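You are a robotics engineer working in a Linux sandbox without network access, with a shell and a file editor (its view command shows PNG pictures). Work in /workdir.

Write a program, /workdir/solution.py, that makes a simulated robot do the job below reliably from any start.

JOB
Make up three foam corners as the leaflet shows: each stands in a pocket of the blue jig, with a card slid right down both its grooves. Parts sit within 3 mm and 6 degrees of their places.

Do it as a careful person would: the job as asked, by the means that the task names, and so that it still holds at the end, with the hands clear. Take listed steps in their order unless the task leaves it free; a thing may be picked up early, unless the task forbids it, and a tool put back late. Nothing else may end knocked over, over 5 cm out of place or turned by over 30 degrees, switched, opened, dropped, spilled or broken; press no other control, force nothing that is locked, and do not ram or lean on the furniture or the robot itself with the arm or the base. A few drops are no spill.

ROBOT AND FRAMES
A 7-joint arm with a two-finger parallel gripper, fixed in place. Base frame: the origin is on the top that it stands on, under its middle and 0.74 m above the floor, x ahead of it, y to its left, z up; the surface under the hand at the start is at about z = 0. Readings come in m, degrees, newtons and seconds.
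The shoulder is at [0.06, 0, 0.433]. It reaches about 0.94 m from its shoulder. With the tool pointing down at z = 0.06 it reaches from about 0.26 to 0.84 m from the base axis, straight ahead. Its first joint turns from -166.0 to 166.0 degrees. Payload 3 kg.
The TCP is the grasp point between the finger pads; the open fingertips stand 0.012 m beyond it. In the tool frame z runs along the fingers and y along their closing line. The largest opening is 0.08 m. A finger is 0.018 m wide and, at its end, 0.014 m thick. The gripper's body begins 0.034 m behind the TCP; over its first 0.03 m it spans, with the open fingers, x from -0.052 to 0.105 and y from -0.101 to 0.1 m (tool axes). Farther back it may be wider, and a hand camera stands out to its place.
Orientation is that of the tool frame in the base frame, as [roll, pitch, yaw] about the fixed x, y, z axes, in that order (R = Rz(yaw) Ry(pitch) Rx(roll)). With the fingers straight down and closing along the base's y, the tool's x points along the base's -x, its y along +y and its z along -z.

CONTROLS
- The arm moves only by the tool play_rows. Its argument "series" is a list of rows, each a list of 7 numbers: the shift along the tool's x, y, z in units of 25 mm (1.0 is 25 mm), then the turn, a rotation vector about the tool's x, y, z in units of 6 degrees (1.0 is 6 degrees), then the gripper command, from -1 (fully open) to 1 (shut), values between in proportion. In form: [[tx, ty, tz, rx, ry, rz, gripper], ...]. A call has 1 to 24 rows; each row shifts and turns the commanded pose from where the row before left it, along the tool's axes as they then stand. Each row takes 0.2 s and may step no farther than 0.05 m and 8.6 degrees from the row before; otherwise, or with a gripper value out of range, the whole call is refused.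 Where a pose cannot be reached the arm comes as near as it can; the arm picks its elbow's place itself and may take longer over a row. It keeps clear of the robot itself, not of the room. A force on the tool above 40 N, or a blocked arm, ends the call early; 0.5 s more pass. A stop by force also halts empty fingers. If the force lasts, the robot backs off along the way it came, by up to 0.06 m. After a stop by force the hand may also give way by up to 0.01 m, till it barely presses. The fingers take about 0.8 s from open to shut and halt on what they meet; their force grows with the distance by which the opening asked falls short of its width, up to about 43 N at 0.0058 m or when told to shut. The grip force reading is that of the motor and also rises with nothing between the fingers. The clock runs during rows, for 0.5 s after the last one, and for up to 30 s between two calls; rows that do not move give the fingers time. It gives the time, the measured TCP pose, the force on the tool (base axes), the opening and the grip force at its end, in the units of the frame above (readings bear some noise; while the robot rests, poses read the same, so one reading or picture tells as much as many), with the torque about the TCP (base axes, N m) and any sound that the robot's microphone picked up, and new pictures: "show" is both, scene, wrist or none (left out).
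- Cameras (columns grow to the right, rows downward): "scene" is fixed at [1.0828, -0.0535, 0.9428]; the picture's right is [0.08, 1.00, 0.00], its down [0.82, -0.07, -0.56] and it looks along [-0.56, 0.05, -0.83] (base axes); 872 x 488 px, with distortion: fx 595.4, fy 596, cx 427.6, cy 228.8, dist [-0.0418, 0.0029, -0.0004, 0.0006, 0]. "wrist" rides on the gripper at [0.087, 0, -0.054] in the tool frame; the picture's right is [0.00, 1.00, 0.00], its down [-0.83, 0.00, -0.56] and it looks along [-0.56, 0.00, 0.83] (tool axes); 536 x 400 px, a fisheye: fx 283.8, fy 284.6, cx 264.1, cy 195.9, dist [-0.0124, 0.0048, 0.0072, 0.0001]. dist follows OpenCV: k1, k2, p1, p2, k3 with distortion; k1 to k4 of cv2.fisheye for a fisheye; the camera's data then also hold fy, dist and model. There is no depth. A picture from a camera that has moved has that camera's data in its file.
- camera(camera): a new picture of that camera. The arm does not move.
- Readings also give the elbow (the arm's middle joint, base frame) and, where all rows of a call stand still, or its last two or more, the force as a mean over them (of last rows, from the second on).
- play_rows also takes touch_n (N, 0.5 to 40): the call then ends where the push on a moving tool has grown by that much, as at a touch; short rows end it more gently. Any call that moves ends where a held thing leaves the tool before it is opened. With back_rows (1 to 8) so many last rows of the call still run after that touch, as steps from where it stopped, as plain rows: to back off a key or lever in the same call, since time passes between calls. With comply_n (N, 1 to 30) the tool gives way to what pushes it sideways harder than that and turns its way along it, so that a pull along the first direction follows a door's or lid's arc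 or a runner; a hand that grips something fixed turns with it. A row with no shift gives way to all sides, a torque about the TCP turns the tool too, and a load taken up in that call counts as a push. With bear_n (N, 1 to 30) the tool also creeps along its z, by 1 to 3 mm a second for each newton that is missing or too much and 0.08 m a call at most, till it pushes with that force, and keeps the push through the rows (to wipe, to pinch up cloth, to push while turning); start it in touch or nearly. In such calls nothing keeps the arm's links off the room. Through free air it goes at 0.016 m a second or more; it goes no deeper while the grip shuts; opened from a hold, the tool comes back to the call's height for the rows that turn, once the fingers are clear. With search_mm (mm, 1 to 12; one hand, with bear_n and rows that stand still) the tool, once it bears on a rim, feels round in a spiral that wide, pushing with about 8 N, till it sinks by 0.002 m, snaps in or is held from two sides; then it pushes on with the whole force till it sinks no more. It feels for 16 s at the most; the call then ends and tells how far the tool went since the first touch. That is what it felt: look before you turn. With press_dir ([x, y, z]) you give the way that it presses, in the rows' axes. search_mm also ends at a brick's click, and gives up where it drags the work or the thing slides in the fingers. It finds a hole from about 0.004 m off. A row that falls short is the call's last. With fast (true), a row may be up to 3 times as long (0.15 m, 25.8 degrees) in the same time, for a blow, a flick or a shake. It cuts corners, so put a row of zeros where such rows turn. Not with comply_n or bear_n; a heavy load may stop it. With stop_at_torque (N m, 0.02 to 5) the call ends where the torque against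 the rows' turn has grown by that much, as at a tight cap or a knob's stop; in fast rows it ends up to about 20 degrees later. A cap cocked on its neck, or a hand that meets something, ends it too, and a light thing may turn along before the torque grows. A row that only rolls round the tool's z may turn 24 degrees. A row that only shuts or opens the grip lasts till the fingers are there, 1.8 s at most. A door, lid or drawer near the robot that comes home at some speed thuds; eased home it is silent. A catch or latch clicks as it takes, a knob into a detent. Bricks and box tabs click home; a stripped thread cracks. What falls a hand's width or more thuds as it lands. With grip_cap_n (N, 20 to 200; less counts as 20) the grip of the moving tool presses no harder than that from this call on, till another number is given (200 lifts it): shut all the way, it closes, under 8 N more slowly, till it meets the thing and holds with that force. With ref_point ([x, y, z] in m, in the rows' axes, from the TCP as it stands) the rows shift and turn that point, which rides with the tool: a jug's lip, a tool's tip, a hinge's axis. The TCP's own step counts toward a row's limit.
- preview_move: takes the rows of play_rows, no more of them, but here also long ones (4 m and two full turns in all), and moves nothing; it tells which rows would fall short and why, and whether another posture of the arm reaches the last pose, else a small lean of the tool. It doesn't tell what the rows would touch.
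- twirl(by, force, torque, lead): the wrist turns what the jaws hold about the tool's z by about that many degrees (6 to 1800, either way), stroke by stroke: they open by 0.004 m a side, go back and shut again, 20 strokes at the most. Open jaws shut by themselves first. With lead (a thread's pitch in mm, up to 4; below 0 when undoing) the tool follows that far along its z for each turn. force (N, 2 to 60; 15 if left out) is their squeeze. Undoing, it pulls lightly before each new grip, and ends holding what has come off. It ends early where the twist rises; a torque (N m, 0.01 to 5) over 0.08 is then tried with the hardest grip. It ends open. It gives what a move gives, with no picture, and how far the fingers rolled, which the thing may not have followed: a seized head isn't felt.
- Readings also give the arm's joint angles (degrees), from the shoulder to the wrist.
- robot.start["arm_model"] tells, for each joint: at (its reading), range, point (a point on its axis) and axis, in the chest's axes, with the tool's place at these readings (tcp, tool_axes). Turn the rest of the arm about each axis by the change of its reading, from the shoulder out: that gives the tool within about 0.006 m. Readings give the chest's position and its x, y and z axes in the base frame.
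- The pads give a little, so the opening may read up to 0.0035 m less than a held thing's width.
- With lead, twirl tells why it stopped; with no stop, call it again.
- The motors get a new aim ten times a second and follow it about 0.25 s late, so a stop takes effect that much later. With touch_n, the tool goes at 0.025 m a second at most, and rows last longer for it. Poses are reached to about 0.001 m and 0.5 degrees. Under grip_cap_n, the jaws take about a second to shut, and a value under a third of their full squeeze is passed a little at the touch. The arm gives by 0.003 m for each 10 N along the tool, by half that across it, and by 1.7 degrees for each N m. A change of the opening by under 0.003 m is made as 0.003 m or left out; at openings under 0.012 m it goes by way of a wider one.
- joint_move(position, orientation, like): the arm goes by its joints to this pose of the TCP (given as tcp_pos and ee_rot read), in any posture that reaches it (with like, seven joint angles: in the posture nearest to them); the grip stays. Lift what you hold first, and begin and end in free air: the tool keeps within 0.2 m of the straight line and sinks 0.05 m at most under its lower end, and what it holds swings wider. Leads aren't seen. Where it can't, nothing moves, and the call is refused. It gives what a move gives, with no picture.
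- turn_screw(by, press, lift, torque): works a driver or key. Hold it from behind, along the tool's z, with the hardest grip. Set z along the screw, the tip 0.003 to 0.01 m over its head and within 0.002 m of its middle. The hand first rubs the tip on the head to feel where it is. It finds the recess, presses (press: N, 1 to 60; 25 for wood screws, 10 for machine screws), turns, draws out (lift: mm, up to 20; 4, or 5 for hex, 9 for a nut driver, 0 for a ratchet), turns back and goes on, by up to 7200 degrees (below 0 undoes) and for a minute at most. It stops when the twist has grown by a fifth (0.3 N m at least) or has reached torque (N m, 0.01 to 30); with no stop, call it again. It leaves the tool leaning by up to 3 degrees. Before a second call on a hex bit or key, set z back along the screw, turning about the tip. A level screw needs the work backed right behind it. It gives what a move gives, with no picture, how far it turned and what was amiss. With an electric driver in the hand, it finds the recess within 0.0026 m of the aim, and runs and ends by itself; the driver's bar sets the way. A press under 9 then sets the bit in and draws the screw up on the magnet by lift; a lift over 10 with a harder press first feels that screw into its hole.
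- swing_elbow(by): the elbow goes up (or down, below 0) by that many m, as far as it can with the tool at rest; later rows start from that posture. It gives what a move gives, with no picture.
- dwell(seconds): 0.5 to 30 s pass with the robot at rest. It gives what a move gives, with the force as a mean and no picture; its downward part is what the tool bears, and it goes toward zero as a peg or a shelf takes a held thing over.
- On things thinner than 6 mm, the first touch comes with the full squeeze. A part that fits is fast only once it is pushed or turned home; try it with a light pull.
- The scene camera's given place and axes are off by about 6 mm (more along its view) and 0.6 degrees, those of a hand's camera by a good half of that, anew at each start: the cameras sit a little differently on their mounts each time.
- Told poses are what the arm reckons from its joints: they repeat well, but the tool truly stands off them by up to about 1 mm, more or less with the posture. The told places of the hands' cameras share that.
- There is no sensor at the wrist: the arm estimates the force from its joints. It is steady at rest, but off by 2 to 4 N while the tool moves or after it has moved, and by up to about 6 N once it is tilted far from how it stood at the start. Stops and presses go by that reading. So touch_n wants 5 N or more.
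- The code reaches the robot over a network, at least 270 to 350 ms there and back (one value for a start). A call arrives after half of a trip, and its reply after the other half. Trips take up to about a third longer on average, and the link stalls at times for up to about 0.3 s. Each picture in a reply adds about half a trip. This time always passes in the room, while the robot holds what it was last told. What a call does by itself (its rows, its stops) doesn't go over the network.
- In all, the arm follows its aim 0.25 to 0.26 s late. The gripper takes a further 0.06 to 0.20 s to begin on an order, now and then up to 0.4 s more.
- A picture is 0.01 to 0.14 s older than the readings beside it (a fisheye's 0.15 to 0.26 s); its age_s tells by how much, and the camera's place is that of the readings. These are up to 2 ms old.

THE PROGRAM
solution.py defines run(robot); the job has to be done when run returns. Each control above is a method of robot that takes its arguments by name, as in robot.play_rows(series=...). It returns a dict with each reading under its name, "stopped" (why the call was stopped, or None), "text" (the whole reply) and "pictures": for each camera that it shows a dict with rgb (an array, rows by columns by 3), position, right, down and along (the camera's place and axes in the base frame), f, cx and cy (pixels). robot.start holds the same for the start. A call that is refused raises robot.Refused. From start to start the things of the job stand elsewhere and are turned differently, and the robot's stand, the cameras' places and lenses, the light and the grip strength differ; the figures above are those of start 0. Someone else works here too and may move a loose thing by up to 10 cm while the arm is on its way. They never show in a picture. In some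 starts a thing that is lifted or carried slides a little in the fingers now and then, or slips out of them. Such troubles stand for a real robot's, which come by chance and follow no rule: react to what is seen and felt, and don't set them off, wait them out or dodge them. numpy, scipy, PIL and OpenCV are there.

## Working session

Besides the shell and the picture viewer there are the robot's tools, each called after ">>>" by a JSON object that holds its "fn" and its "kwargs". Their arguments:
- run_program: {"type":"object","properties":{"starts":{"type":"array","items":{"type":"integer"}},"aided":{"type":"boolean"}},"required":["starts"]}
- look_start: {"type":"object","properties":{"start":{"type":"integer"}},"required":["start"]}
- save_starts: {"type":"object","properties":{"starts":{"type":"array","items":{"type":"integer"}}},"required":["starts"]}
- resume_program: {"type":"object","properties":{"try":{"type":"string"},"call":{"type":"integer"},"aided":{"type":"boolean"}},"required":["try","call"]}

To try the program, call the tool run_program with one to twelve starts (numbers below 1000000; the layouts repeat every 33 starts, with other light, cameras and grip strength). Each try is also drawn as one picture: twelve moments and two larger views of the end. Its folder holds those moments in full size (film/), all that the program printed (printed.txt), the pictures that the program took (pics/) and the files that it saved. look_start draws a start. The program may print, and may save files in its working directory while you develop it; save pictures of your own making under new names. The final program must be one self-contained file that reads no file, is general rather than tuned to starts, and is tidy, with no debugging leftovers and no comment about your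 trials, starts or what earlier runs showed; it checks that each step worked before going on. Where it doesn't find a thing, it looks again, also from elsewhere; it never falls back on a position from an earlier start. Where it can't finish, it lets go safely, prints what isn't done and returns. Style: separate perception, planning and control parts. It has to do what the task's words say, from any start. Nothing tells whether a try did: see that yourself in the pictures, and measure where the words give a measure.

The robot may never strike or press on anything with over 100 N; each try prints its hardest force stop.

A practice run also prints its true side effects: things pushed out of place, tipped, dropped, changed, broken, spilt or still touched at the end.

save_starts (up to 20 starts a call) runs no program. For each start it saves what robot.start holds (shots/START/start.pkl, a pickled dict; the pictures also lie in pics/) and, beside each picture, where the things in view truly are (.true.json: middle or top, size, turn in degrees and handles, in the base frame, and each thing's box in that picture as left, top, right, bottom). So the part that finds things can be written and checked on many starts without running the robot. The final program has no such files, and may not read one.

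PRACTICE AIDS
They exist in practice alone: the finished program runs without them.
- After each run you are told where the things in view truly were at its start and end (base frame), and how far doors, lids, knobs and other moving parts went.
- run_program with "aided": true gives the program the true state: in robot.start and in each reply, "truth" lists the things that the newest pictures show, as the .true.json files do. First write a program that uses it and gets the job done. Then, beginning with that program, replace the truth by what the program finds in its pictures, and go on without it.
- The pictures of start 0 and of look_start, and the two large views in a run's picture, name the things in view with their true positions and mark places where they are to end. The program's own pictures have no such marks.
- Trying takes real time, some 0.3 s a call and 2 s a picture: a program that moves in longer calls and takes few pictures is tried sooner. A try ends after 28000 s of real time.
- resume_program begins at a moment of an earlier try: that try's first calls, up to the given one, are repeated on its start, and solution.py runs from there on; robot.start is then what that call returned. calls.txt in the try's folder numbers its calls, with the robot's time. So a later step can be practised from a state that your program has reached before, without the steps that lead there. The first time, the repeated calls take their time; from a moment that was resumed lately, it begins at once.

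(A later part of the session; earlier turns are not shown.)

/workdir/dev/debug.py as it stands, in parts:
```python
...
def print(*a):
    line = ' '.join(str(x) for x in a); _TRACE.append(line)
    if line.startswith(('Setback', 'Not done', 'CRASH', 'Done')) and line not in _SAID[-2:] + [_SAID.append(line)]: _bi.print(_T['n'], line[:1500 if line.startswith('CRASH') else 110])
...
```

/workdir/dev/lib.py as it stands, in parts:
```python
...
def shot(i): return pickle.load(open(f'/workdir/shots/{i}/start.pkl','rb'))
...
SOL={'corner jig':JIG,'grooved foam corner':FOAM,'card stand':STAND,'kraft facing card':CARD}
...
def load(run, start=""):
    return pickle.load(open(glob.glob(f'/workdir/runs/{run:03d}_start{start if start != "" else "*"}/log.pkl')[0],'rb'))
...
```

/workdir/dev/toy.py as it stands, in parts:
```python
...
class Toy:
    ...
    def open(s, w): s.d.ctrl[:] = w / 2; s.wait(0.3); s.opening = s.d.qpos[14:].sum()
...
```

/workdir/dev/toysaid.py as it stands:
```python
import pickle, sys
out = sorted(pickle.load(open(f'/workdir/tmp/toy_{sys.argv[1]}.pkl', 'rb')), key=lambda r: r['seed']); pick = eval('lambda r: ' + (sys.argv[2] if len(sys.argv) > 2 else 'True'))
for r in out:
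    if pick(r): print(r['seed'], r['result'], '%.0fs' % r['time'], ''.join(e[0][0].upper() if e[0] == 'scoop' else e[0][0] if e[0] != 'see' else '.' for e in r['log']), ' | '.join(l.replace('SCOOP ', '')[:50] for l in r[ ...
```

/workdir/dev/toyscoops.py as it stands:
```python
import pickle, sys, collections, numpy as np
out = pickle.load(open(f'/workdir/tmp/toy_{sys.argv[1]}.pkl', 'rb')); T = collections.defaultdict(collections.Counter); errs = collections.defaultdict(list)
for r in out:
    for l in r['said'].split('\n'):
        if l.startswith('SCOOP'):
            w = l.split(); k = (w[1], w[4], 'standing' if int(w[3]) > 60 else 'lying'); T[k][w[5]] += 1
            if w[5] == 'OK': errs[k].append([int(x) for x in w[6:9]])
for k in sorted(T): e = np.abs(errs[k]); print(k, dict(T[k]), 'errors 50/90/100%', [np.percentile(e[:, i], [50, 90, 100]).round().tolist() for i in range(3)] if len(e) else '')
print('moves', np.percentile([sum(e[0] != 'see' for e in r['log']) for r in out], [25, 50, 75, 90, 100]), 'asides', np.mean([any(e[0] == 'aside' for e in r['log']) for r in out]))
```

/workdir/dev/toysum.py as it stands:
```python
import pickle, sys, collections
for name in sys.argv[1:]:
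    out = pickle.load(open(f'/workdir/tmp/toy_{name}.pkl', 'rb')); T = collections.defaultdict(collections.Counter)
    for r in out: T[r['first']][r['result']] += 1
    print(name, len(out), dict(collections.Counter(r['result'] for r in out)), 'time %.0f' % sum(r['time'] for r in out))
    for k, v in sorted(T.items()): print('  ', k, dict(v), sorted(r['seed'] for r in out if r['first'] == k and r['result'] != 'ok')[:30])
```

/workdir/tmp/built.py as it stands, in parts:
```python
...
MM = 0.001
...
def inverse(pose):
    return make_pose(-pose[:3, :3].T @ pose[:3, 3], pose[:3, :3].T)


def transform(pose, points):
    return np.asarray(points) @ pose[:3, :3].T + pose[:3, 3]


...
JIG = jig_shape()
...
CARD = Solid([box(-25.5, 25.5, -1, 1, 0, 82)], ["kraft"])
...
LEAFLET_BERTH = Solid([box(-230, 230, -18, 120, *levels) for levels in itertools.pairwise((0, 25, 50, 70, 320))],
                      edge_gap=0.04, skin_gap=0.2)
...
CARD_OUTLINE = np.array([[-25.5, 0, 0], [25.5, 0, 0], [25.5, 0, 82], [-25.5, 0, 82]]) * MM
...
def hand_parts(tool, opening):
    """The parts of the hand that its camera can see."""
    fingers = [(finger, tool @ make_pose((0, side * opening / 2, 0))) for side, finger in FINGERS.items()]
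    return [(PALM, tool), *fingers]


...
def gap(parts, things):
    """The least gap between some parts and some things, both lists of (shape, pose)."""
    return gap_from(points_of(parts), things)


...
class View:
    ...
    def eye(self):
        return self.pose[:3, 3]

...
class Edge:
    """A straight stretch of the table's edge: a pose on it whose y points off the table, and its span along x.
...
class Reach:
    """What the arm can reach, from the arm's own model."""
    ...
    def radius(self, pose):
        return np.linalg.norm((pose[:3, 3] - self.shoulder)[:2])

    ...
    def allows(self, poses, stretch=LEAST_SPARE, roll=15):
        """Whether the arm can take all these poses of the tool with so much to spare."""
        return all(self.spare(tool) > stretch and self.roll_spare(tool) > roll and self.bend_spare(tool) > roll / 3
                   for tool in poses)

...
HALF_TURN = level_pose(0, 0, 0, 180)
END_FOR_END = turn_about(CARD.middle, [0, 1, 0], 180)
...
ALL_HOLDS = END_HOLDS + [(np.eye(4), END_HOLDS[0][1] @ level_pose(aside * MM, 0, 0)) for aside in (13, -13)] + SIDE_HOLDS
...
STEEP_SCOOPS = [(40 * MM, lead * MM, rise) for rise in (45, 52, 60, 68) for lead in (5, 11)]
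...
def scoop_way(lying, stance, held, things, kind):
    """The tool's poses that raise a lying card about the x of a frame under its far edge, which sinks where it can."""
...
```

```bash
cd /workdir && cat > tmp/t3.py <<'E'
exec(open('/workdir/dev/toy.py').read())
L = load(68, 149); R = Reach(shot(149 % 33))
card, futile, ed, things = L[123]['plan']
edge = Edge.__new__(Edge); edge.__dict__.update(ed); things = [(SOL.get(n, LEAFLET_BERTH), p) for n, p in things]
print(transform(card, CARD_OUTLINE) * 1e3, R.radius(card))
jig = [p for s, p in things if s is JIG][0]
print(transform(inverse(jig) @ card, CARD_OUTLINE) * 1e3)
for o, lo, hi in JIG.prisms[:4]: print((o * 1e3).round().tolist(), lo, hi)
for hi, (stance, held) in enumerate(ALL_HOLDS):
    for frame in sorted((pose @ inverse(stance) for pose in (card, card @ END_FOR_END)), key=lambda f: -f[2, 2]):
        lying = frame if frame[2, 1] > 0 else frame @ HALF_TURN
        stands = lying[2, 1] < 0.5
        slope = 90 if stands else np.degrees(np.arctan2(lying[2, 2], lying[2, 1]))
        if slope < -10 or (held[2, 2] > -0.99 and not stands): continue
        out = []
        for kind in dict.fromkeys((opening, lead * (not stands), min(90 - slope, rise)) for opening, lead, rise in STEEP_SCOOPS + [(0.04, 0.015, 73), (0.046, 0.015, 73)]):
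            res = ''
            for flip in (np.eye(4), HALF_TURN):
                way = scoop_way(lying, stance, held @ flip, things, kind)
                g = min(gap(hand_parts(w, kind[0]), things) for w in way)
                res += ' %s%s%.0f' % ('R' if R.allows(way, 0.01, 15) else '-', 'G' if gap(hand_parts(way[1], kind[0]), [(CARD, card)]) > MM else '-', g * 1e3)
            out.append('%.0f/%.0f:%s' % (kind[1] * 1e3, kind[2], res))
        print(hi, 'slope %.0f' % slope, ' | '.join(out))
E
python3 tmp/t3.py; grep -n "def hand_has_room" -A14 src/*.py
```

```text
[[408.31 300.42  40.33]
 [360.7  283.26  34.04]
 [336.12 358.85  13.89]
 [383.73 376.01  20.18]] 0.436377261068294
[[ 56.45  35.91  40.98]
 [103.96  53.36  34.7 ]
 [129.01 -22.09  14.61]
 [ 81.5  -39.54  20.89]]
[[-173.0, -60.0], [173.0, -60.0], [173.0, 60.0], [-173.0, 60.0]] 0.0 0.014
[[-164.0, -44.0], [-157.0, -44.0], [-157.0, 43.0], [-164.0, 43.0]] 0.014 0.03
[[-156.0, 44.0], [-69.0, 44.0], [-69.0, 51.0], [-156.0, 51.0]] 0.014 0.03
[[-110.0, -46.0], [-67.0, -3.0], [-72.0, 2.0], [-115.0, -41.0]] 0.014 0.026000000000000002
0 slope 14 5/45: RG-3 RG-3 | 11/45: RG-3 RG-3 | 5/52: RG-3 RG-3 | 11/52: RG-3 RG-3 | 5/60: RG-3 RG-3 | 11/60: RG-2 RG-2 | 5/68: R--3 R--3 | 11/68: RG-3 RG-3 | 15/73: RG1 RG1 | 15/73: RG1 RG1
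4 slope 14 5/45: -G-3 RG-3 | 11/45: -G-3 RG-3 | 5/52: RG-3 RG-3 | 11/52: RG-3 RG-3 | 5/60: RG-3 RG-3 | 11/60: RG-3 RG-2 | 5/68: R--3 R--3 | 11/68: RG-3 RG-2 | 15/73: RG0 RG2 | 15/73: RG0 RG2
5 slope 14 5/45: RG-3 -G-3 | 11/45: RG-3 -G-3 | 5/52: RG-3 RG-3 | 11/52: RG-3 RG-3 | 5/60: RG-3 RG-3 | 11/60: RG-2 RG-3 | 5/68: R--3 R--3 | 11/68: RG-2 RG-3 | 15/73: RG2 RG0 | 15/73: RG2 RG0
6 slope 7 5/45: -G-7 RG-7 | 11/45: -G-7 RG-7 | 5/52: -G-4 RG-4 | 11/52: -G-3 RG-3 | 5/60: -G-4 RG-4 | 11/60: -G-3 RG-3 | 5/68: ---3 R--3 | 11/68: -G-3 RG-3 | 15/73: -G-3 RG-3 | 15/73: -G-3 RG-3
6 slope -7 5/45: -G-7 -G-7 | 11/45: -G-7 -G-7 | 5/52: -G-7 -G-7 | 11/52: -G-7 -G-7 | 5/60: -G-7 -G-7 | 11/60: -G-7 -G-7 | 5/68: ---7 ---7 | 11/68: -G-6 -G-6 | 15/73: RG-2 -G-2 | 15/73: RG-2 -G-2
7 slope 7 5/45: -G-7 RG-7 | 11/45: -G-4 RG-7 | 5/52: -G-3 RG-7 | 11/52: -G-3 RG-3 | 5/60: -G-3 RG-7 | 11/60: -G-3 RG-3 | 5/68: ---3 R--5 | 11/68: -G-3 RG-3 | 15/73: -G-3 RG-3 | 15/73: -G-3 RG-3
7 slope -7 5/45: -G-7 -G-7 | 11/45: -G-7 -G-5 | 5/52: -G-7 -G-7 | 11/52: -G-7 -G-4 | 5/60: -G-7 -G-7 | 11/60: -G-7 -G-4 | 5/68: R--7 ---7 | 11/68: RG-7 -G-3 | 15/73: RG-5 -G-1 | 15/73: RG-5 -G-1
8 slope 7 5/45: -G-7 RG-7 | 11/45: -G-7 RG-4 | 5/52: -G-7 RG-3 | 11/52: -G-3 RG-3 | 5/60: -G-7 RG-3 | 11/60: -G-3 RG-3 | 5/68: ---5 R--3 | 11/68: -G-3 RG-3 | 15/73: -G-3 RG-3 | 15/73: -G-3 RG-3
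8 slope -7 5/45: -G-7 -G-7 | 11/45: -G-5 -G-7 | 5/52: -G-7 -G-7 | 11/52: -G-4 -G-7 | 5/60: -G-7 -G-7 | 11/60: -G-4 -G-7 | 5/68: ---7 ---7 | 11/68: -G-3 -G-7 | 15/73: RG-1 -G-5 | 15/73: RG-1 -G-5
9 slope 7 5/45: -G-6 RG-7 | 11/45: -G-3 RG-7 | 5/52: -G-3 RG-7 | 11/52: -G-3 RG-5 | 5/60: -G-3 RG-7 | 11/60: -G-3 RG-4 | 5/68: ---3 R--7 | 11/68: -G-3 RG-3 | 15/73: -G-1 RG-3 | 15/73: -G-1 RG-3
9 slope -7 5/45: -G-7 -G-7 | 11/45: -G-7 -G-4 | 5/52: -G-7 -G-6 | 11/52: -G-7 -G-3 | 5/60: -G-7 -G-6 | 11/60: -G-7 -G-3 | 5/68: R--7 ---5 | 11/68: RG-7 -G-3 | 15/73: RG-7 -G-3 | 15/73: RG-7 -G-3
10 slope 7 5/45: -G-7 RG-6 | 11/45: -G-7 RG-3 | 5/52: -G-7 RG-3 | 11/52: -G-5 RG-3 | 5/60: -G-7 RG-3 | 11/60: -G-4 RG-3 | 5/68: ---7 R--3 | 11/68: -G-3 RG-3 | 15/73: -G-3 RG-1 | 15/73: -G-3 RG-1
10 slope -7 5/45: -G-7 -G-7 | 11/45: -G-4 -G-7 | 5/52: -G-6 -G-7 | 11/52: -G-3 -G-7 | 5/60: -G-6 -G-7 | 11/60: -G-3 -G-7 | 5/68: ---5 ---7 | 11/68: -G-3 -G-7 | 15/73: RG-3 -G-7 | 15/73: RG-3 -G-7
src/d_plan.py:144:def hand_has_room(poses, opening, things, edge, margin=2 * MM):
src/d_plan.py-145-    """Whether the hand keeps clear of the things and of the table, which ends at its edge, at all these poses."""
src/d_plan.py-146-    rims = np.reshape([transform(pose, CARD.edge_points) for solid, pose in things if solid is CARD], (-1, 3))
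src/d_plan.py-147-    for tool in poses:
src/d_plan.py-148-        hand = whole_hand(tool, opening)
src/d_plan.py-149-        points = points_of(hand)
src/d_plan.py-150-        beyond, above = transform(inverse(edge.pose), points)[:, 1:].T
src/d_plan.py-151-        if (np.maximum(beyond, above).min() < margin or gap_from(points, things + ROBOT_BODY) < margin
src/d_plan.py-152-                or gap_from(rims, hand) < margin):
src/d_plan.py-153-            return False
src/d_plan.py-154-    return True
src/d_plan.py-155-
src/d_plan.py-156-
src/d_plan.py-157-# ---- Corners -------------------------------------------------------------------------
src/d_plan.py-158-
```

```bash
cd /workdir && sleep 560; python3 dev/toysum.py j | head -1; free -m | head -2
```

```text
j 70 {'ok': 69, 'stuck': 1} time 1026
               total        used        free      shared  buff/cache   available
Mem:            3984         833        2995          13         403        3151
```

```bash
cd /workdir && sleep 560; python3 dev/toysum.py j | head -1; free -m | head -2
```

```text
j 150 {'ok': 144, 'stuck': 5, 'pocket': 1} time 2249
               total        used        free      shared  buff/cache   available
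Mem:            3984         909        2942          13         379        3075
```

```bash
cd /workdir && while pgrep -f toyrun.py >/dev/null && [ $SECONDS -lt 560 ]; do sleep 10; done; python3 dev/toysum.py j | head -12; free -m | head -2
```

```text
j 150 {'ok': 144, 'stuck': 5, 'pocket': 1} time 2249
   foam {'ok': 34} []
   foam+card {'ok': 2} []
   foam+jig {'ok': 46} []
   foam+jig+stand {'ok': 3} []
   jig {'ok': 54, 'stuck': 5, 'pocket': 1} [42, 174, 184, 197, 236, 333]
   jig+stand {'ok': 5} []
               total        used        free      shared  buff/cache   available
Mem:            3984         924        2927          13         379        3059
```

```bash
cd /workdir && for i in $(seq 55); do pgrep -f "toyrun.py j" >/dev/null || break; sleep 10; done; python3 dev/toysum.py j | head -12
```

```text
j 217 {'ok': 207, 'stuck': 7, 'pocket': 2, 'fell': 1} time 3166
   foam {'ok': 51} []
   foam+card {'ok': 8} []
   foam+jig {'ok': 57} []
   foam+jig+card {'ok': 1} []
   foam+jig+stand {'ok': 3} []
   jig {'ok': 75, 'stuck': 7, 'pocket': 2, 'fell': 1} [42, 174, 184, 197, 236, 333, 392, 417, 460, 474]
   jig+stand {'ok': 10} []
   jig+stand+card {'ok': 2} []
```

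```bash
cd /workdir && python3 dev/toysaid.py j "r['result']!='ok'" | head -30; python3 dev/toyscoops.py j | head -30; cat dev/toyshow.py; ZOOM=0.7 python3 dev/toyshow.py j "r['result']!='ok'" "[:3]+L[-2:]" 2>&1 | tail -3
```

```text
42 stuck 193s .anaa. 
174 stuck 256s nnn.aaa. 
184 stuck 302s nnnnn.aaa. 
197 stuck 19s ana. 
236 stuck 29s .aaan. 
333 pocket 11s ann.a. 
392 stuck 25s aa. 
417 fell 10s nnnS 28 53 2 end MISS
460 pocket 12s .saan.. 
474 stuck 24s .saann. 
('28', 'end', 'lying') {'OK': 36, 'MISS': 2} errors 50/90/100% [[1.0, 2.0, 4.0], [4.0, 12.0, 14.0], [1.0, 4.0, 7.0]]
('28', 'end', 'standing') {'OK': 46} errors 50/90/100% [[0.0, 1.0, 1.0], [0.0, 1.0, 1.0], [1.0, 2.0, 3.0]]
('28', 'side', 'lying') {'OK': 32, 'MISS': 7} errors 50/90/100% [[6.0, 14.0, 15.0], [1.0, 2.0, 3.0], [1.0, 4.0, 6.0]]
('28', 'side', 'standing') {'OK': 1} errors 50/90/100% [[0.0, 0.0, 0.0], [0.0, 0.0, 0.0], [1.0, 1.0, 1.0]]
('40', 'end', 'lying') {'OK': 25, 'MISS': 10} errors 50/90/100% [[2.0, 8.0, 16.0], [5.0, 11.0, 13.0], [2.0, 15.0, 22.0]]
('40', 'side', 'lying') {'OK': 10, 'MISS': 12} errors 50/90/100% [[2.0, 6.0, 9.0], [2.0, 7.0, 7.0], [2.0, 8.0, 9.0]]
moves [ 2.  3.  5.  7. 11.] asides 0.45622119815668205
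exec(open('/workdir/dev/toy.py').read())
out = sorted(pickle.load(open(f'/workdir/tmp/toy_{sys.argv[1]}.pkl', 'rb')), key=lambda r: r['seed']); pick = eval('lambda r: ' + sys.argv[2]); which = eval('lambda L: ' + sys.argv[3]); ims = []
for r in out:
    if pick(r) and r['log']:
        for i, e in which(list(enumerate(r['log']))): ims.append(picture((*e[:3], [(globals()[n], p) for n, p in e[3]]), LAY[r['lay']]['edge'], '%d k%d %s #%d' % (r['seed'], r['k'], r['result'], i)))
print(len(ims)); a = int(sys.argv[4]) if len(sys.argv) > 4 else 0; sheet(ims[a:a + 20], '/workdir/tmp/a.png')
    lambda L: [:3]+L[-2:]
               ^
SyntaxError: invalid syntax
```

```bash
cd /workdir && ZOOM=0.7 python3 dev/toyshow.py j "r['result']!='ok'" "L[:1]+L[-1:]" 2>&1 | tail -3
```

```text
20
```

View /workdir/tmp/a.png

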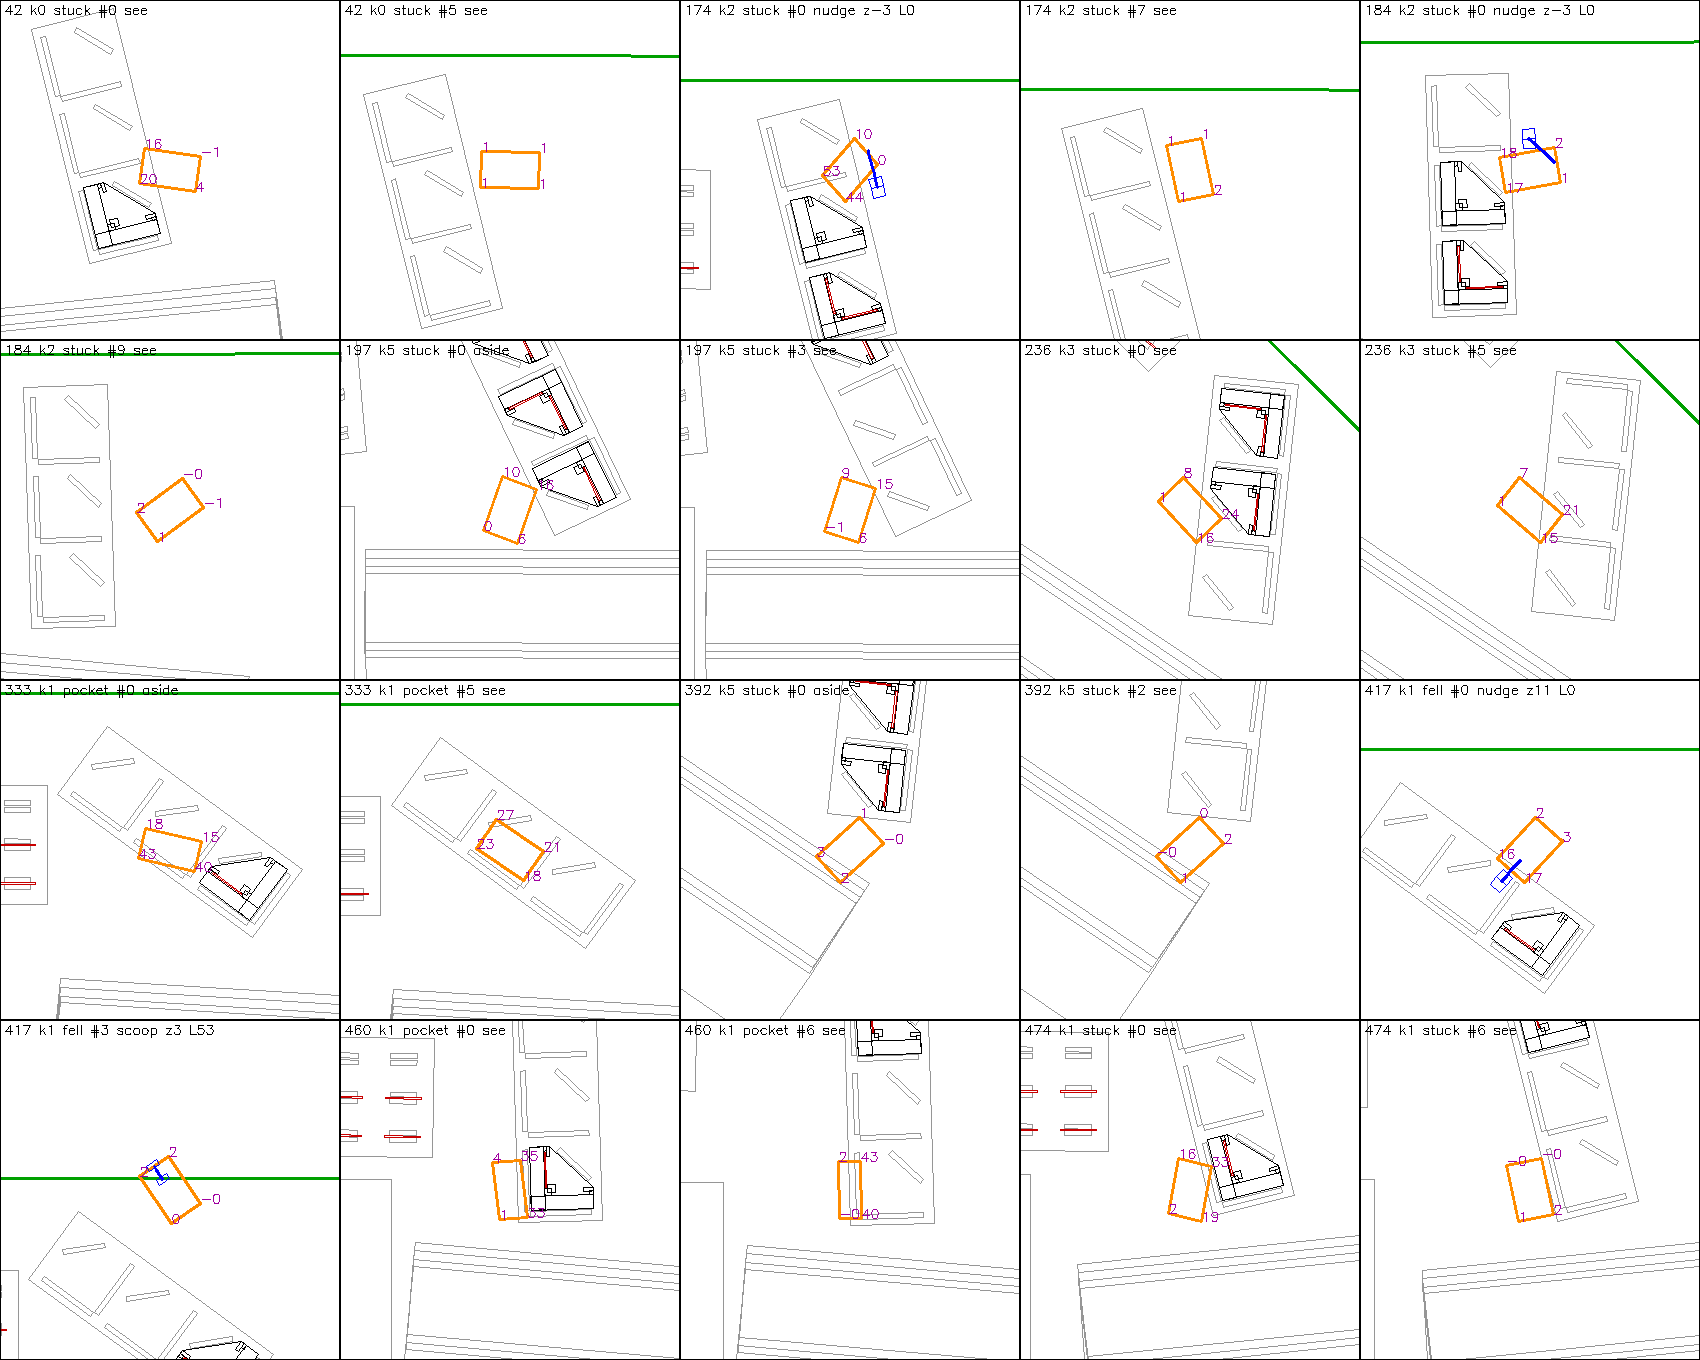

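```bash
cd /workdir && rm -rf tmp/src_ctx17 && cp -r src tmp/src_ctx17 && (cat src/*.py dev/debug.py dev/inject.py; echo "_INJ = dict(kind='card', which=(1,5), rows=(8,17))") > solution.py && python3 -c "import ast;ast.parse(open('solution.py').read())"
```

```text
(no output)
```

>>> {"fn": "run_program", "kwargs": {"starts": [5,8,12,17,21,26], "aided": true}}

```text
start 5: the program ran to its end; ended at 1705 s after 750 calls; force stops 0; side effects: none; picture: runs/069_start5/film.png
truly, at the start (base frame, m): corner jig middle [0.464, 0.358, 0.015], turned 157.0 degrees; grooved foam corner middle [0.858, 0.275, 0.056], turned -176.0 degrees; kraft facing card middle [0.217, 0.394, 0.047], turned 180.0 degrees; kraft facing card middle [0.217, 0.335, 0.047], turned 180.0 degrees; grooved foam corner middle [0.732, 0.277, 0.056], turned -88.0 degrees; kraft facing card middle [0.217, 0.284, 0.047], turned 180.0 degrees; kraft facing card middle [0.133, 0.39, 0.047], turned 180.0 degrees; grooved foam corner middle [0.778, 0.49, 0.054], turned 44.0 degrees; kraft facing card middle [0.133, 0.335, 0.047], turned 180.0 degrees; kraft facing card middle [0.133, 0.28, 0.047], turned 180.0 degrees; corner leaflet middle [0.489, 0.034, 0.133], turned -173.0 degrees
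truly, at the end (base frame, m): corner jig middle [0.464, 0.358, 0.015], turned 158.0 degrees; grooved foam corner middle [0.463, 0.362, 0.064], turned 158.0 degrees; kraft facing card middle [0.357, 0.391, 0.021], turned -113.0 degrees; kraft facing card middle [0.592, 0.321, 0.073], turned 68.0 degrees; grooved foam corner middle [0.566, 0.319, 0.064], turned 158.0 degrees; kraft facing card middle [0.403, 0.29, 0.001], turned 69.0 degrees; kraft facing card middle [0.548, 0.302, 0.073], turned 158.0 degrees; grooved foam corner middle [0.778, 0.49, 0.054], turned 44.0 degrees; kraft facing card middle [0.444, 0.343, 0.073], turned 158.0 degrees; kraft facing card middle [0.489, 0.362, 0.073], turned 68.0 degrees; card stand middle [0.175, 0.337, 0.012], turned 180.0 degrees
31 Done None 0s
131 Done make_room False [175. 337.]
131 Done restock False
188 Done card v3/46 0.88 [358. 392.  21.] t96 n8 
188 Done None 0s
188 Done make_room False [175. 337.]
216 Done card v3/54 0.90 [358. 391.  22.] t96 n8 
216 Done make_room False [175. 336.]
216 Done restock False
247 Done card v3/65 0.89 [358. 391.  22.] t84 n7 
247 Done None 0s
247 Done make_room False [175. 336.]
275 Done card v3/73 0.88 [358. 391.  21.] t96 n8 
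275 Done make_room False [175. 337.]
275 Done restock False
306 Done card v3/84 0.89 [358. 392.  22.] t84 n8 
306 Done None 0s
306 Done make_room False [175. 337.]
334 Done card v3/92 0.90 [358. 391.  22.] t84 n8 
334 Done make_room False [175. 336.]
334 Done restock False
368 Done card v3/103 0.91 [358. 392.  21.] t84 n8 
368 Done None 0s
368 Done make_room False [175. 337.]
398 Done card v3/111 0.89 [358. 391.  22.] t96 n7 
398 Done make_room False [175. 336.]
398 Done restock False
430 Done card v3/122 0.90 [358. 391.  21.] t97 n8 
430 Done None 0s
430 Done make_room False [175. 337.]
458 Done card v3/130 0.88 [358. 391.  22.] t84 n7 
458 Done make_room False [175. 336.]
458 Done restock False
492 Done card v3/141 0.88 [358. 392.  22.] t84 n7 
492 Done None 0s
492 Done make_room False [175. 337.]
521 Done card v3/149 0.88 [358. 391.  22.] t84 n7 
521 Done make_room False [175. 336.]
521 Done restock False
552 Done card v3/160 0.90 [358. 391.  22.] t84 n8 
552 Done None 0s
552 Done make_room False [175. 337.]
552 Done restock False
584 Done card v3/167 0.90 [358. 392.  22.] t83 n8 
584 Done None 0s
584 Done make_room False [175. 336.]
584 Done restock False
595 Setback DROP card [352. 358. 225.]
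595 Setback: the held thing left the tool (injected).
604 Done card v3/172 0.89 [367. 313.   9.] t90 n21 
604 Done nudge0 L0 [312. 338.   9.] > [348. 303.] 0 1s
619 Done card v3/175 0.89 [403. 290.   2.] t90 n3 
619 Done None 2s
619 Done make_room False [174. 380.]
619 Done restock False
665 Done card v3/184 0.89 [358. 391.  22.] t84 n8 
665 Done None 0s
673 Done make_room True [ 38. 415.]
679 Done card v3/187 0.87 [358. 391.  22.] t83 n8 
679 Done None 0s
679 Done make_room False [ 38. 415.]
679 Setback: a card lies in the pocket.
710 Done card v3/195 0.91 [358. 392.  21.] t83 n8 
710 Done None 0s
717 Done make_room True [ 54. 406.]
724 Done card v3/198 0.89 [358. 391.  22.] t83 n8 
724 Done None 0s
724 Done make_room False [ 54. 406.]
724 Setback: a card lies in the pocket.
748 Not done: the corner in pocket 3 isn't made up.

start 8: the program ran to its end; ended at 1357 s after 619 calls; force stops 2, the hardest at 40 N; side effects: none; picture: runs/069_start8/film.png
truly, at the start (base frame, m): corner jig middle [0.549, -0.054, 0.015], turned -134.0 degrees; grooved foam corner middle [0.759, -0.392, 0.056], turned 123.0 degrees; kraft facing card middle [0.438, 0.127, 0.047], turned 140.0 degrees; kraft facing card middle [0.401, 0.082, 0.047], turned 140.0 degrees; grooved foam corner middle [0.699, -0.282, 0.056], turned -149.0 degrees; kraft facing card middle [0.367, 0.043, 0.047], turned 140.0 degrees; kraft facing card middle [0.372, 0.178, 0.047], turned 140.0 degrees; grooved foam corner middle [0.882, -0.252, 0.057], turned -95.0 degrees; kraft facing card middle [0.337, 0.136, 0.047], turned 140.0 degrees; kraft facing card middle [0.301, 0.094, 0.047], turned 140.0 degrees; card stand middle [0.37, 0.11, 0.012], turned 140.0 degrees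; corner leaflet middle [0.317, -0.32, 0.133], turned 127.0 degrees
truly, at the end (base frame, m): corner jig middle [0.549, -0.054, 0.015], turned -134.0 degrees; grooved foam corner middle [0.545, -0.055, 0.064], turned -134.0 degrees; kraft facing card middle [0.633, 0.004, 0.073], turned 46.0 degrees; kraft facing card middle [0.554, -0.079, 0.073], turned 46.0 degrees; grooved foam corner middle [0.623, 0.028, 0.064], turned -134.0 degrees; kraft facing card middle [0.476, -0.16, 0.073], turned 46.0 degrees; kraft facing card middle [0.632, 0.052, 0.073], turned 135.0 degrees; grooved foam corner middle [0.466, -0.136, 0.064], turned -134.0 degrees; kraft facing card middle [0.553, -0.03, 0.073], turned -44.0 degrees; kraft facing card middle [0.475, -0.112, 0.073], turned -44.0 degrees; card stand middle [0.37, 0.112, 0.012], turned 140.0 degrees
50 Setback DROP card [548.  68. 225.]
50 Setback: the held thing left the tool (injected).
63 Done card v3/18 0.90 [563. 103.   9.] t85 n11 
63 Done nudge0 L0 [525.  48.   9.] > [551.  91.] 0 1s
79 Done card v3/21 0.91 [579. 133.   1.] t90 n0 
79 Done nudge0 L0 [531.  84.   9.] > [558. 113.] 0 2s
94 Done card v3/24 0.87 [581. 146.   1.] t90 n0 
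94 Done nudge0 L0 [648. 145.  12.] > [608. 152.] 0 3s
106 Done card v3/27 0.90 [552. 148.   1.] t90 n1 
106 Done nudge0 L0 [551. 101.   9.] > [552. 141.] 0 2s
121 Done card v3/30 0.92 [553. 179.   1.] t91 n1 
121 Done nudge22 L0 [552. 137.   9.] > [557. 177.] 9 2s
136 Done card v3/33 0.89 [551. 211.   1.] t90 n1 
145 Done scoop end o28 lean 45 slant 0 True w0.7
163 Done card v3/37 0.83 [438. 123.  46.] t3 n87 []
163 Done restock True
195 Setback: the card has slid in the fingers.
291 Setback DROP card [400. 146. 225.]
291 Setback: the held thing left the tool (injected).
301 Done card v3/64 0.89 [430. 187.  17.] t89 n24 
310 Done scoop SIDE o28 lean 36 slant 90 True w1.5
328 Done card v3/68 0.95 [452. 145.  27.] t90 n88 [([452, 145, 31], 90)]
336 Done scoop SIDE o28 lean 2 slant 90 True w1.5
360 Done card v4/73 0.82 [388. 198.  34.] t90 n88 
369 Done scoop end o28 lean 35 slant 55 True w1.5
375 Setback DROP card [407. 219. 251.]
375 Setback: stopped in row 22: the held thing left the tool; the commanded pose is now the measured one.
384 Done card v3/77 0.90 [423. 240.   4.] t86 n4 
384 Done nudge0 L0 [459. 205.   9.] > [402. 261.] 0 0s
399 Done card v3/80 0.91 [371. 285.   1.] t91 n2 
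399 Done nudge22 L0 [331. 243.   9.] > [386. 311.] 23 2s
415 Done card v3/83 0.88 [380. 293.   1.] t91 n2 
415 Done nudge22 L0 [337. 254.   9.] > [389. 301.] 0 2s
430 Done card v3/86 0.89 [425. 336.   1.] t89 n1 
439 Done scoop end o28 lean 51 slant 0 True w1.5
457 Done card v3/90 0.73 [417. 103.  59.] t0 n90 []
465 Done scoop end o28 lean 0 slant 0 True w0.7
476 Done restock True
617 Done: three corners are made up.

start 12: the program ran to its end; ended at 2049 s after 840 calls; force stops 5, the hardest at 40 N; side effects: none; picture: runs/069_start12/film.png
truly, at the start (base frame, m): corner jig middle [0.427, 0.342, 0.015], turned 104.0 degrees; grooved foam corner middle [0.893, 0.227, 0.056], turned -156.0 degrees; kraft facing card middle [0.217, 0.394, 0.047], turned 180.0 degrees; kraft facing card middle [0.217, 0.335, 0.047], turned 180.0 degrees; grooved foam corner middle [0.726, 0.312, 0.056], turned 69.0 degrees; kraft facing card middle [0.217, 0.284, 0.047], turned 180.0 degrees; kraft facing card middle [0.133, 0.39, 0.047], turned 180.0 degrees; grooved foam corner middle [0.816, 0.487, 0.053], turned 99.0 degrees; kraft facing card middle [0.133, 0.335, 0.047], turned 180.0 degrees; kraft facing card middle [0.133, 0.28, 0.047], turned 180.0 degrees; corner leaflet middle [0.457, 0.009, 0.133], turned -175.0 degrees
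truly, at the end (base frame, m): corner jig middle [0.427, 0.342, 0.015], turned 104.0 degrees; grooved foam corner middle [0.429, 0.345, 0.064], turned 104.0 degrees; kraft facing card middle [0.359, 0.429, 0.001], turned 55.0 degrees; kraft facing card middle [0.473, 0.216, 0.073], turned 13.0 degrees; grooved foam corner middle [0.457, 0.237, 0.064], turned 104.0 degrees; kraft facing card middle [0.098, 0.463, 0.047], turned -1.0 degrees; grooved foam corner middle [0.403, 0.456, 0.064], turned 104.0 degrees; kraft facing card middle [0.404, 0.349, 0.073], turned 104.0 degrees; kraft facing card middle [0.445, 0.325, 0.073], turned 14.0 degrees; card stand middle [0.055, 0.406, 0.012], turned 179.0 degrees
7, 316, 4], 93)]
338 Done card v4/81 0.75 [301. 343.   4.] t93 n4 
338 Done None 3s
338 Done make_room False [177. 379.]
338 Done restock False
386 Setback DROP foam [653. 413. 127.]
386 Setback: the fingers hold nothing.
397 Done foam v3/94 0.87 [589. 404.  45.] t90 n0 
407 Setback: there is no free place to put the corner on.
441 Done foam v3/103 0.82 [723. 342.  51.] t90 n0 
452 Setback: the fingers didn't get down to the corner.
463 Done foam v3/107 0.81 [723. 343.  51.] t90 n0 
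480 Done foam v3/111 0.81 [722. 342.  51.] t90 n0 
540 Done card v3/128 0.51 [308. 307.   5.] t89 n4 [([295, 314, 4], 88), ([320, 298, 4], 93)]
543 Done card v4/129 0.53 [308. 307.   5.] t92 n4 [([295, 314, 4], 88), ([320, 298, 4], 93)]
547 Done card v5/130 0.73 [295. 315.   4.] t92 n5 
547 Done nudge0 L0 [250. 321.  15.] > [279. 293.] 0 0s
562 Done card v3/133 0.75 [304. 310.  -0.] t90 n1 
562 Done None 3s
570 Done make_room True [ 56. 407.]
578 Done card v3/136 0.58 [318. 303.   2.] t90 n1 [([303, 309, 1], 90), ([330, 295, 2], 92)]
581 Done card v4/137 0.58 [318. 303.   1.] t90 n0 [([303, 309, 1], 90), ([330, 295, 2], 92)]
584 Done card v5/138 0.77 [303. 310.   0.] t89 n1 
584 Done nudge0 L0 [320. 243.   9.] > [268. 456.] 0 3s
600 Done card v3/141 0.83 [340. 335.   2.] t87 n3 
600 Done nudge0 L0 [345. 271.   9.] > [306. 363.] 0 0s
618 Done card v3/144 0.79 [314. 421.   2.] t89 n1 
618 Done nudge0 L0 [322. 357.   9.] > [291. 483.] 0 3s
633 Done card v3/147 0.91 [297. 540.  -0.] t90 n1 
633 Done nudge0 L0 [346. 563.  13.] > [321. 561.] 0 3s
645 Done card v3/150 0.91 [285. 537.   0.] t89 n2 
645 Done nudge0 L0 [243. 518.   9.] > [262. 523.] 0 3s
659 Done card v3/153 0.91 [293. 541.   0.] t90 n1 
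667 Done scoop end o28 lean 45 slant 0 True w1.4
717 Done card v3/169 0.00 [329. 456.  40.] t63 n76 [([359, 429, 1], 90)]
721 Done card v4/170 0.00 [373. 448.  40.] t91 n69 [([359, 429, 1], 90)]
725 Done card v5/171 0.00 [366. 451.  54.] t98 n63 [([359, 429, 1], 90)]
727 Done card v6/172 0.02 [364. 434.  18.] t91 n68 [([359, 429, 1], 90)]
791 Done restock False
791 Setback: no card is left in the stand.
800 Setback: the fingers met something on the way to the card stand.
816 Setback: stopped in row 18: the force on the tool passed its limit at 40 N (the readings are from after the st
834 Setback: stopped in row 20: the force on the tool passed its limit at 40 N (the readings are from after the st
838 Not done: the corner in pocket 3 isn't made up; the card stand isn't back in its place.

start 17: the program ran to its end; ended at 2134 s after 905 calls; force stops 0; side effects: fc card5 on the floor; picture: runs/069_start17/film.png
truly, at the start (base frame, m): corner jig middle [0.465, 0.337, 0.015], turned -180.0 degrees; grooved foam corner middle [0.88, 0.249, 0.056], turned -111.0 degrees; kraft facing card middle [0.217, 0.394, 0.047], turned 180.0 degrees; kraft facing card middle [0.217, 0.335, 0.047], turned 180.0 degrees; grooved foam corner middle [0.732, 0.277, 0.056], turned -88.0 degrees; kraft facing card middle [0.217, 0.284, 0.047], turned 180.0 degrees; kraft facing card middle [0.133, 0.39, 0.047], turned 180.0 degrees; grooved foam corner middle [0.778, 0.466, 0.056], turned -48.0 degrees; kraft facing card middle [0.133, 0.335, 0.047], turned 180.0 degrees; kraft facing card middle [0.133, 0.28, 0.047], turned 180.0 degrees; card stand middle [0.175, 0.337, 0.012], turned 180.0 degrees
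truly, at the end (base frame, m): corner jig middle [0.466, 0.337, 0.015], turned 180.0 degrees; grooved foam corner middle [0.349, 0.34, 0.064], turned 180.0 degrees; kraft facing card middle [0.566, 0.317, 0.073], turned -180.0 degrees; kraft facing card middle [0.452, 0.317, 0.073], turned 0.0 degrees; grooved foam corner middle [0.576, 0.34, 0.064], turned -180.0 degrees; kraft facing card middle [0.487, 0.351, 0.073], turned 90.0 degrees; kraft facing card middle [0.6, 0.351, 0.073], turned 90.0 degrees; grooved foam corner middle [0.463, 0.341, 0.064], turned 180.0 degrees; kraft facing card middle [0.338, 0.317, 0.073], turned 180.0 degrees; card stand middle [0.176, 0.338, 0.012], turned -180.0 degrees
51 Setback DROP card [230. 412. 225.]
51 Setback: the held thing left the tool (injected).
62 Done card v3/18 0.87 [217. 464.   1.] t90 n0 
62 Done nudge22 L15 [178. 464.  11.] > [321. 485.] 41 3s
80 Done card v3/21 0.91 [341. 510.   2.] t90 n3 
80 Done nudge22 L0 [379. 467.   9.] > [347. 493.] 9 2s
95 Done card v3/24 0.93 [323. 536.   1.] t90 n2 
103 Done scoop end o28 lean 50 slant 0 True w0.6
122 Done card v3/28 0.71 [215. 391.  48.] t180 n90 []
122 Done restock True
135 Setback: the card has slid in the fingers.
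272 Setback DROP card [295. 356. 225.]
272 Setback: the held thing left the tool (injected).
288 Done card v3/60 0.91 [261. 392.  14.] t89 n30 
296 Setback DROP card [254. 418. 178.]
296 Setback: stopped in row 5: the held thing left the tool; the commanded pose is now the measured one.
306 Done card v3/64 0.92 [283. 394.  11.] t91 n25 
314 Done scoop SIDE o28 lean 25 slant 90 True w1.5
332 Done card v3/68 0.86 [215. 391.  28.] t91 n89 
341 Done scoop SIDE o28 lean 1 slant 90 True w1.5
369 Done card v5/74 0.86 [132. 390.  28.] t90 n90 
378 Done scoop end o28 lean 35 slant 55 True w1.5
390 Done restock True
399 Setback DROP card [216. 359. 178.]
399 Setback: stopped in row 5: the held thing left the tool; the commanded pose is now the measured one.
410 Done card v3/80 0.85 [214. 415.  18.] t65 n25 
419 Done scoop end o40 lean 0 slant 0 False w0.0
425 Done card v3/83 0.83 [215. 423.  16.] t68 n22 
433 Done scoop SIDE o40 lean 37 slant 90 False w0.0
440 Done card v3/86 0.81 [222. 426.  15.] t72 n18 
440 Done nudge0 L0 [269. 390.  15.] > [219. 440.] 0 1s
463 Done restock False
516 Setback: the corner isn't where it was.
525 Done foam v3/106 0.87 [737. 349.  56.] t0 n90 []
564 Done restock False
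735 Setback: no card is left in the stand.
903 Not done: the corner in pocket 3 isn't made up.

start 21: the program ran to its end; ended at 1406 s after 618 calls; force stops 0; side effects: none; picture: runs/069_start21/film.png
truly, at the start (base frame, m): corner jig middle [0.423, 0.37, 0.015], turned -101.0 degrees; grooved foam corner middle [0.85, 0.273, 0.055], turned 134.0 degrees; kraft facing card middle [0.167, 0.394, 0.047], turned 180.0 degrees; kraft facing card middle [0.167, 0.335, 0.047], turned 180.0 degrees; grooved foam corner middle [0.65, 0.289, 0.056], turned -88.0 degrees; kraft facing card middle [0.167, 0.284, 0.047], turned 180.0 degrees; kraft facing card middle [0.083, 0.39, 0.047], turned 180.0 degrees; grooved foam corner middle [0.695, 0.486, 0.056], turned 137.0 degrees; kraft facing card middle [0.083, 0.335, 0.047], turned 180.0 degrees; kraft facing card middle [0.083, 0.28, 0.047], turned 180.0 degrees; card stand middle [0.125, 0.337, 0.012], turned 180.0 degrees; corner leaflet middle [0.482, 0.023, 0.133], turned 175.0 degrees; corner board middle [0.714, 0.349, 0.003], turned 180.0 degrees
truly, at the end (base frame, m): corner jig middle [0.429, 0.371, 0.015], turned -103.0 degrees; grooved foam corner middle [0.401, 0.258, 0.064], turned -103.0 degrees; kraft facing card middle [0.421, 0.395, 0.073], turned 167.0 degrees; kraft facing card middle [0.446, 0.503, 0.073], turned 167.0 degrees; grooved foam corner middle [0.451, 0.478, 0.064], turned -103.0 degrees; kraft facing card middle [0.396, 0.284, 0.073], turned 167.0 degrees; kraft facing card middle [0.472, 0.461, 0.073], turned 77.0 degrees; grooved foam corner middle [0.425, 0.369, 0.064], turned -103.0 degrees; kraft facing card middle [0.445, 0.354, 0.073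], turned 77.0 degrees; kraft facing card middle [0.422, 0.242, 0.073], turned 77.0 degrees; card stand middle [0.124, 0.338, 0.012], turned 179.0 degrees
50 Setback DROP card [166. 417. 225.]
50 Setback: the held thing left the tool (injected).
60 Done card v3/18 0.88 [168. 386.  26.] t90 n3 
69 Done scoop end o40 lean 38 slant 0 True w0.7
97 Done restock False
238 Done card v5/61 0.82 [166. 420.  45.] t177 n87 []
246 Done scoop end o28 lean 3 slant 0 True w1.5
257 Done restock True
315 Setback DROP card [328. 279. 225.]
315 Setback: the held thing left the tool (injected).
325 Done card v3/78 0.90 [323. 326.   9.] t95 n12 
325 Done None 4s
325 Done make_room False [123. 369.]
325 Done restock False
360 Done card v3/85 0.86 [323. 326.   9.] t85 n10 
360 Done nudge0 L0 [297. 268.   9.] > [294. 368.] 0 1s
378 Done card v3/88 0.83 [335. 408.   8.] t85 n9 
378 Done nudge0 L0 [312. 349.   9.] > [305. 419.] 0 1s
395 Done card v3/91 0.81 [350. 455.   1.] t89 n4 
395 Done None 5s
403 Done make_room True [ 37. 419.]
411 Done card v3/94 0.88 [350. 455.   1.] t89 n3 
411 Done None 4s
411 Done make_room False [ 37. 419.]
436 Done card v3/101 0.89 [350. 455.   1.] t90 n3 
436 Done nudge0 L0 [370. 517.   9.] > [332. 471.] 0 0s
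449 Done card v3/104 0.89 [330. 420.   1.] t91 n2 
449 Done None 5s
449 Done make_room False [ 37. 419.]
449 Done nudge0 L0 [311. 358.   9.] > [330. 456.] 0 7s
463 Done card v3/107 0.88 [357. 505.   1.] t90 n2 
463 Done None 7s
463 Done make_room False [ 37. 419.]
463 Done nudge0 L0 [331. 446.   9.] > [339. 485.] 0 8s
478 Done card v3/110 0.84 [367. 534.   1.] t91 n2 
487 Done scoop SIDE o28 lean 43 slant 90 True w0.7
504 Done card v3/114 0.77 [ 81. 472.  30.] t90 n90 
513 Done scoop end o28 lean 35 slant 55 True w1.5
524 Setback: stopped in row 3: the arm was blocked (arm near the robot's body); the commanded pose is now the meas
616 Done: three corners are made up.

start 26: the program ran to its end; ended at 1321 s after 584 calls; force stops 0; side effects: none; picture: runs/069_start26/film.png
truly, at the start (base frame, m): corner jig middle [0.415, 0.337, 0.015], turned -180.0 degrees; grooved foam corner middle [0.906, 0.255, 0.053], turned 20.0 degrees; kraft facing card middle [0.167, 0.397, 0.047], turned 180.0 degrees; kraft facing card middle [0.167, 0.339, 0.047], turned 180.0 degrees; grooved foam corner middle [0.681, 0.278, 0.056], turned -88.0 degrees; kraft facing card middle [0.167, 0.287, 0.047], turned 180.0 degrees; kraft facing card middle [0.083, 0.394, 0.047], turned 180.0 degrees; grooved foam corner middle [0.789, 0.475, 0.055], turned 55.0 degrees; kraft facing card middle [0.083, 0.339, 0.047], turned 180.0 degrees; kraft facing card middle [0.083, 0.284, 0.047], turned 180.0 degrees; card stand middle [0.125, 0.34, 0.012], turned 180.0 degrees; corner leaflet middle [0.418, 0.017, 0.133], turned -175.0 degrees
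truly, at the end (base frame, m): corner jig middle [0.415, 0.337, 0.015], turned -180.0 degrees; grooved foam corner middle [0.299, 0.342, 0.064], turned -180.0 degrees; kraft facing card middle [0.437, 0.351, 0.073], turned 90.0 degrees; kraft facing card middle [0.549, 0.35, 0.073], turned 89.0 degrees; grooved foam corner middle [0.525, 0.34, 0.064], turned 180.0 degrees; kraft facing card middle [0.289, 0.317, 0.073], turned 0.0 degrees; kraft facing card middle [0.515, 0.316, 0.073], turned -1.0 degrees; grooved foam corner middle [0.413, 0.341, 0.064], turned 180.0 degrees; kraft facing card middle [0.402, 0.318, 0.073], turned 0.0 degrees; kraft facing card middle [0.323, 0.353, 0.073], turned 90.0 degrees; card stand middle [0.126, 0.341, 0.012], turned 179.0 degrees
49 Setback DROP card [262. 392. 225.]
49 Setback: the held thing left the tool (injected).
60 Done card v3/18 0.85 [176. 430.  13.] t91 n31 
68 Done scoop end o40 lean 42 slant 0 False w0.0
77 Done card v3/21 0.89 [185. 432.   7.] t87 n10 
77 Done nudge0 L0 [217. 378.  15.] > [217. 428.] 0 1s
92 Done card v3/24 0.88 [182. 454.   2.] t90 n1 
92 Done nudge0 L0 [247. 451.   9.] > [192. 451.] 0 3s
109 Done card v3/27 0.85 [137. 454.   2.] t90 n0 
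109 Done None 2s
109 Done make_room False [125. 343.]
109 Done restock False
142 Done card v3/34 0.83 [137. 454.   2.] t89 n1 
142 Done nudge0 L0 [195. 454.   9.] > [140. 454.] 0 2s
159 Done card v3/37 0.77 [ 91. 455.   2.] t90 n1 
159 Done nudge0 L0 [154. 454.   9.] > [  9. 457.] 0 2s
176 Done card v3/40 0.93 [-45. 459.   2.] t89 n4 
176 Done nudge22 L0 [-103.  461.    9.] > [ 55. 485.] 84 2s
195 Done card v3/43 0.91 [ 50. 534.   2.] t89 n2 
205 Done scoop end o28 lean 46 slant 0 True w0.9
232 Done restock False
331 Done card v5/76 0.75 [169. 418.  44.] t176 n86 []
339 Done scoop end o28 lean 4 slant 0 True w1.5
351 Done restock True
414 Setback DROP card [287. 318. 214.]
414 Setback: the held thing left the tool (injected).
425 Done card v3/95 0.13 [307. 330. 120.] t96 n81 [([297, 317, 125], 52)]
428 Done card v4/96 0.01 [305. 328. 111.] t92 n7 [([297, 317, 125], 52)]
431 Done card v5/97 0.73 [296. 317. 126.] t128 n86 
438 Done scoop end o28 lean 52 slant 0 True w1.5
450 Done restock True
461 Setback: the corner wasn't where it had been.
480 Setback: the corner doesn't stand in its pocket.
490 Done foam v3/107 0.86 [296. 332.  76.] t7 n83 
582 Done: three corners are made up.
```

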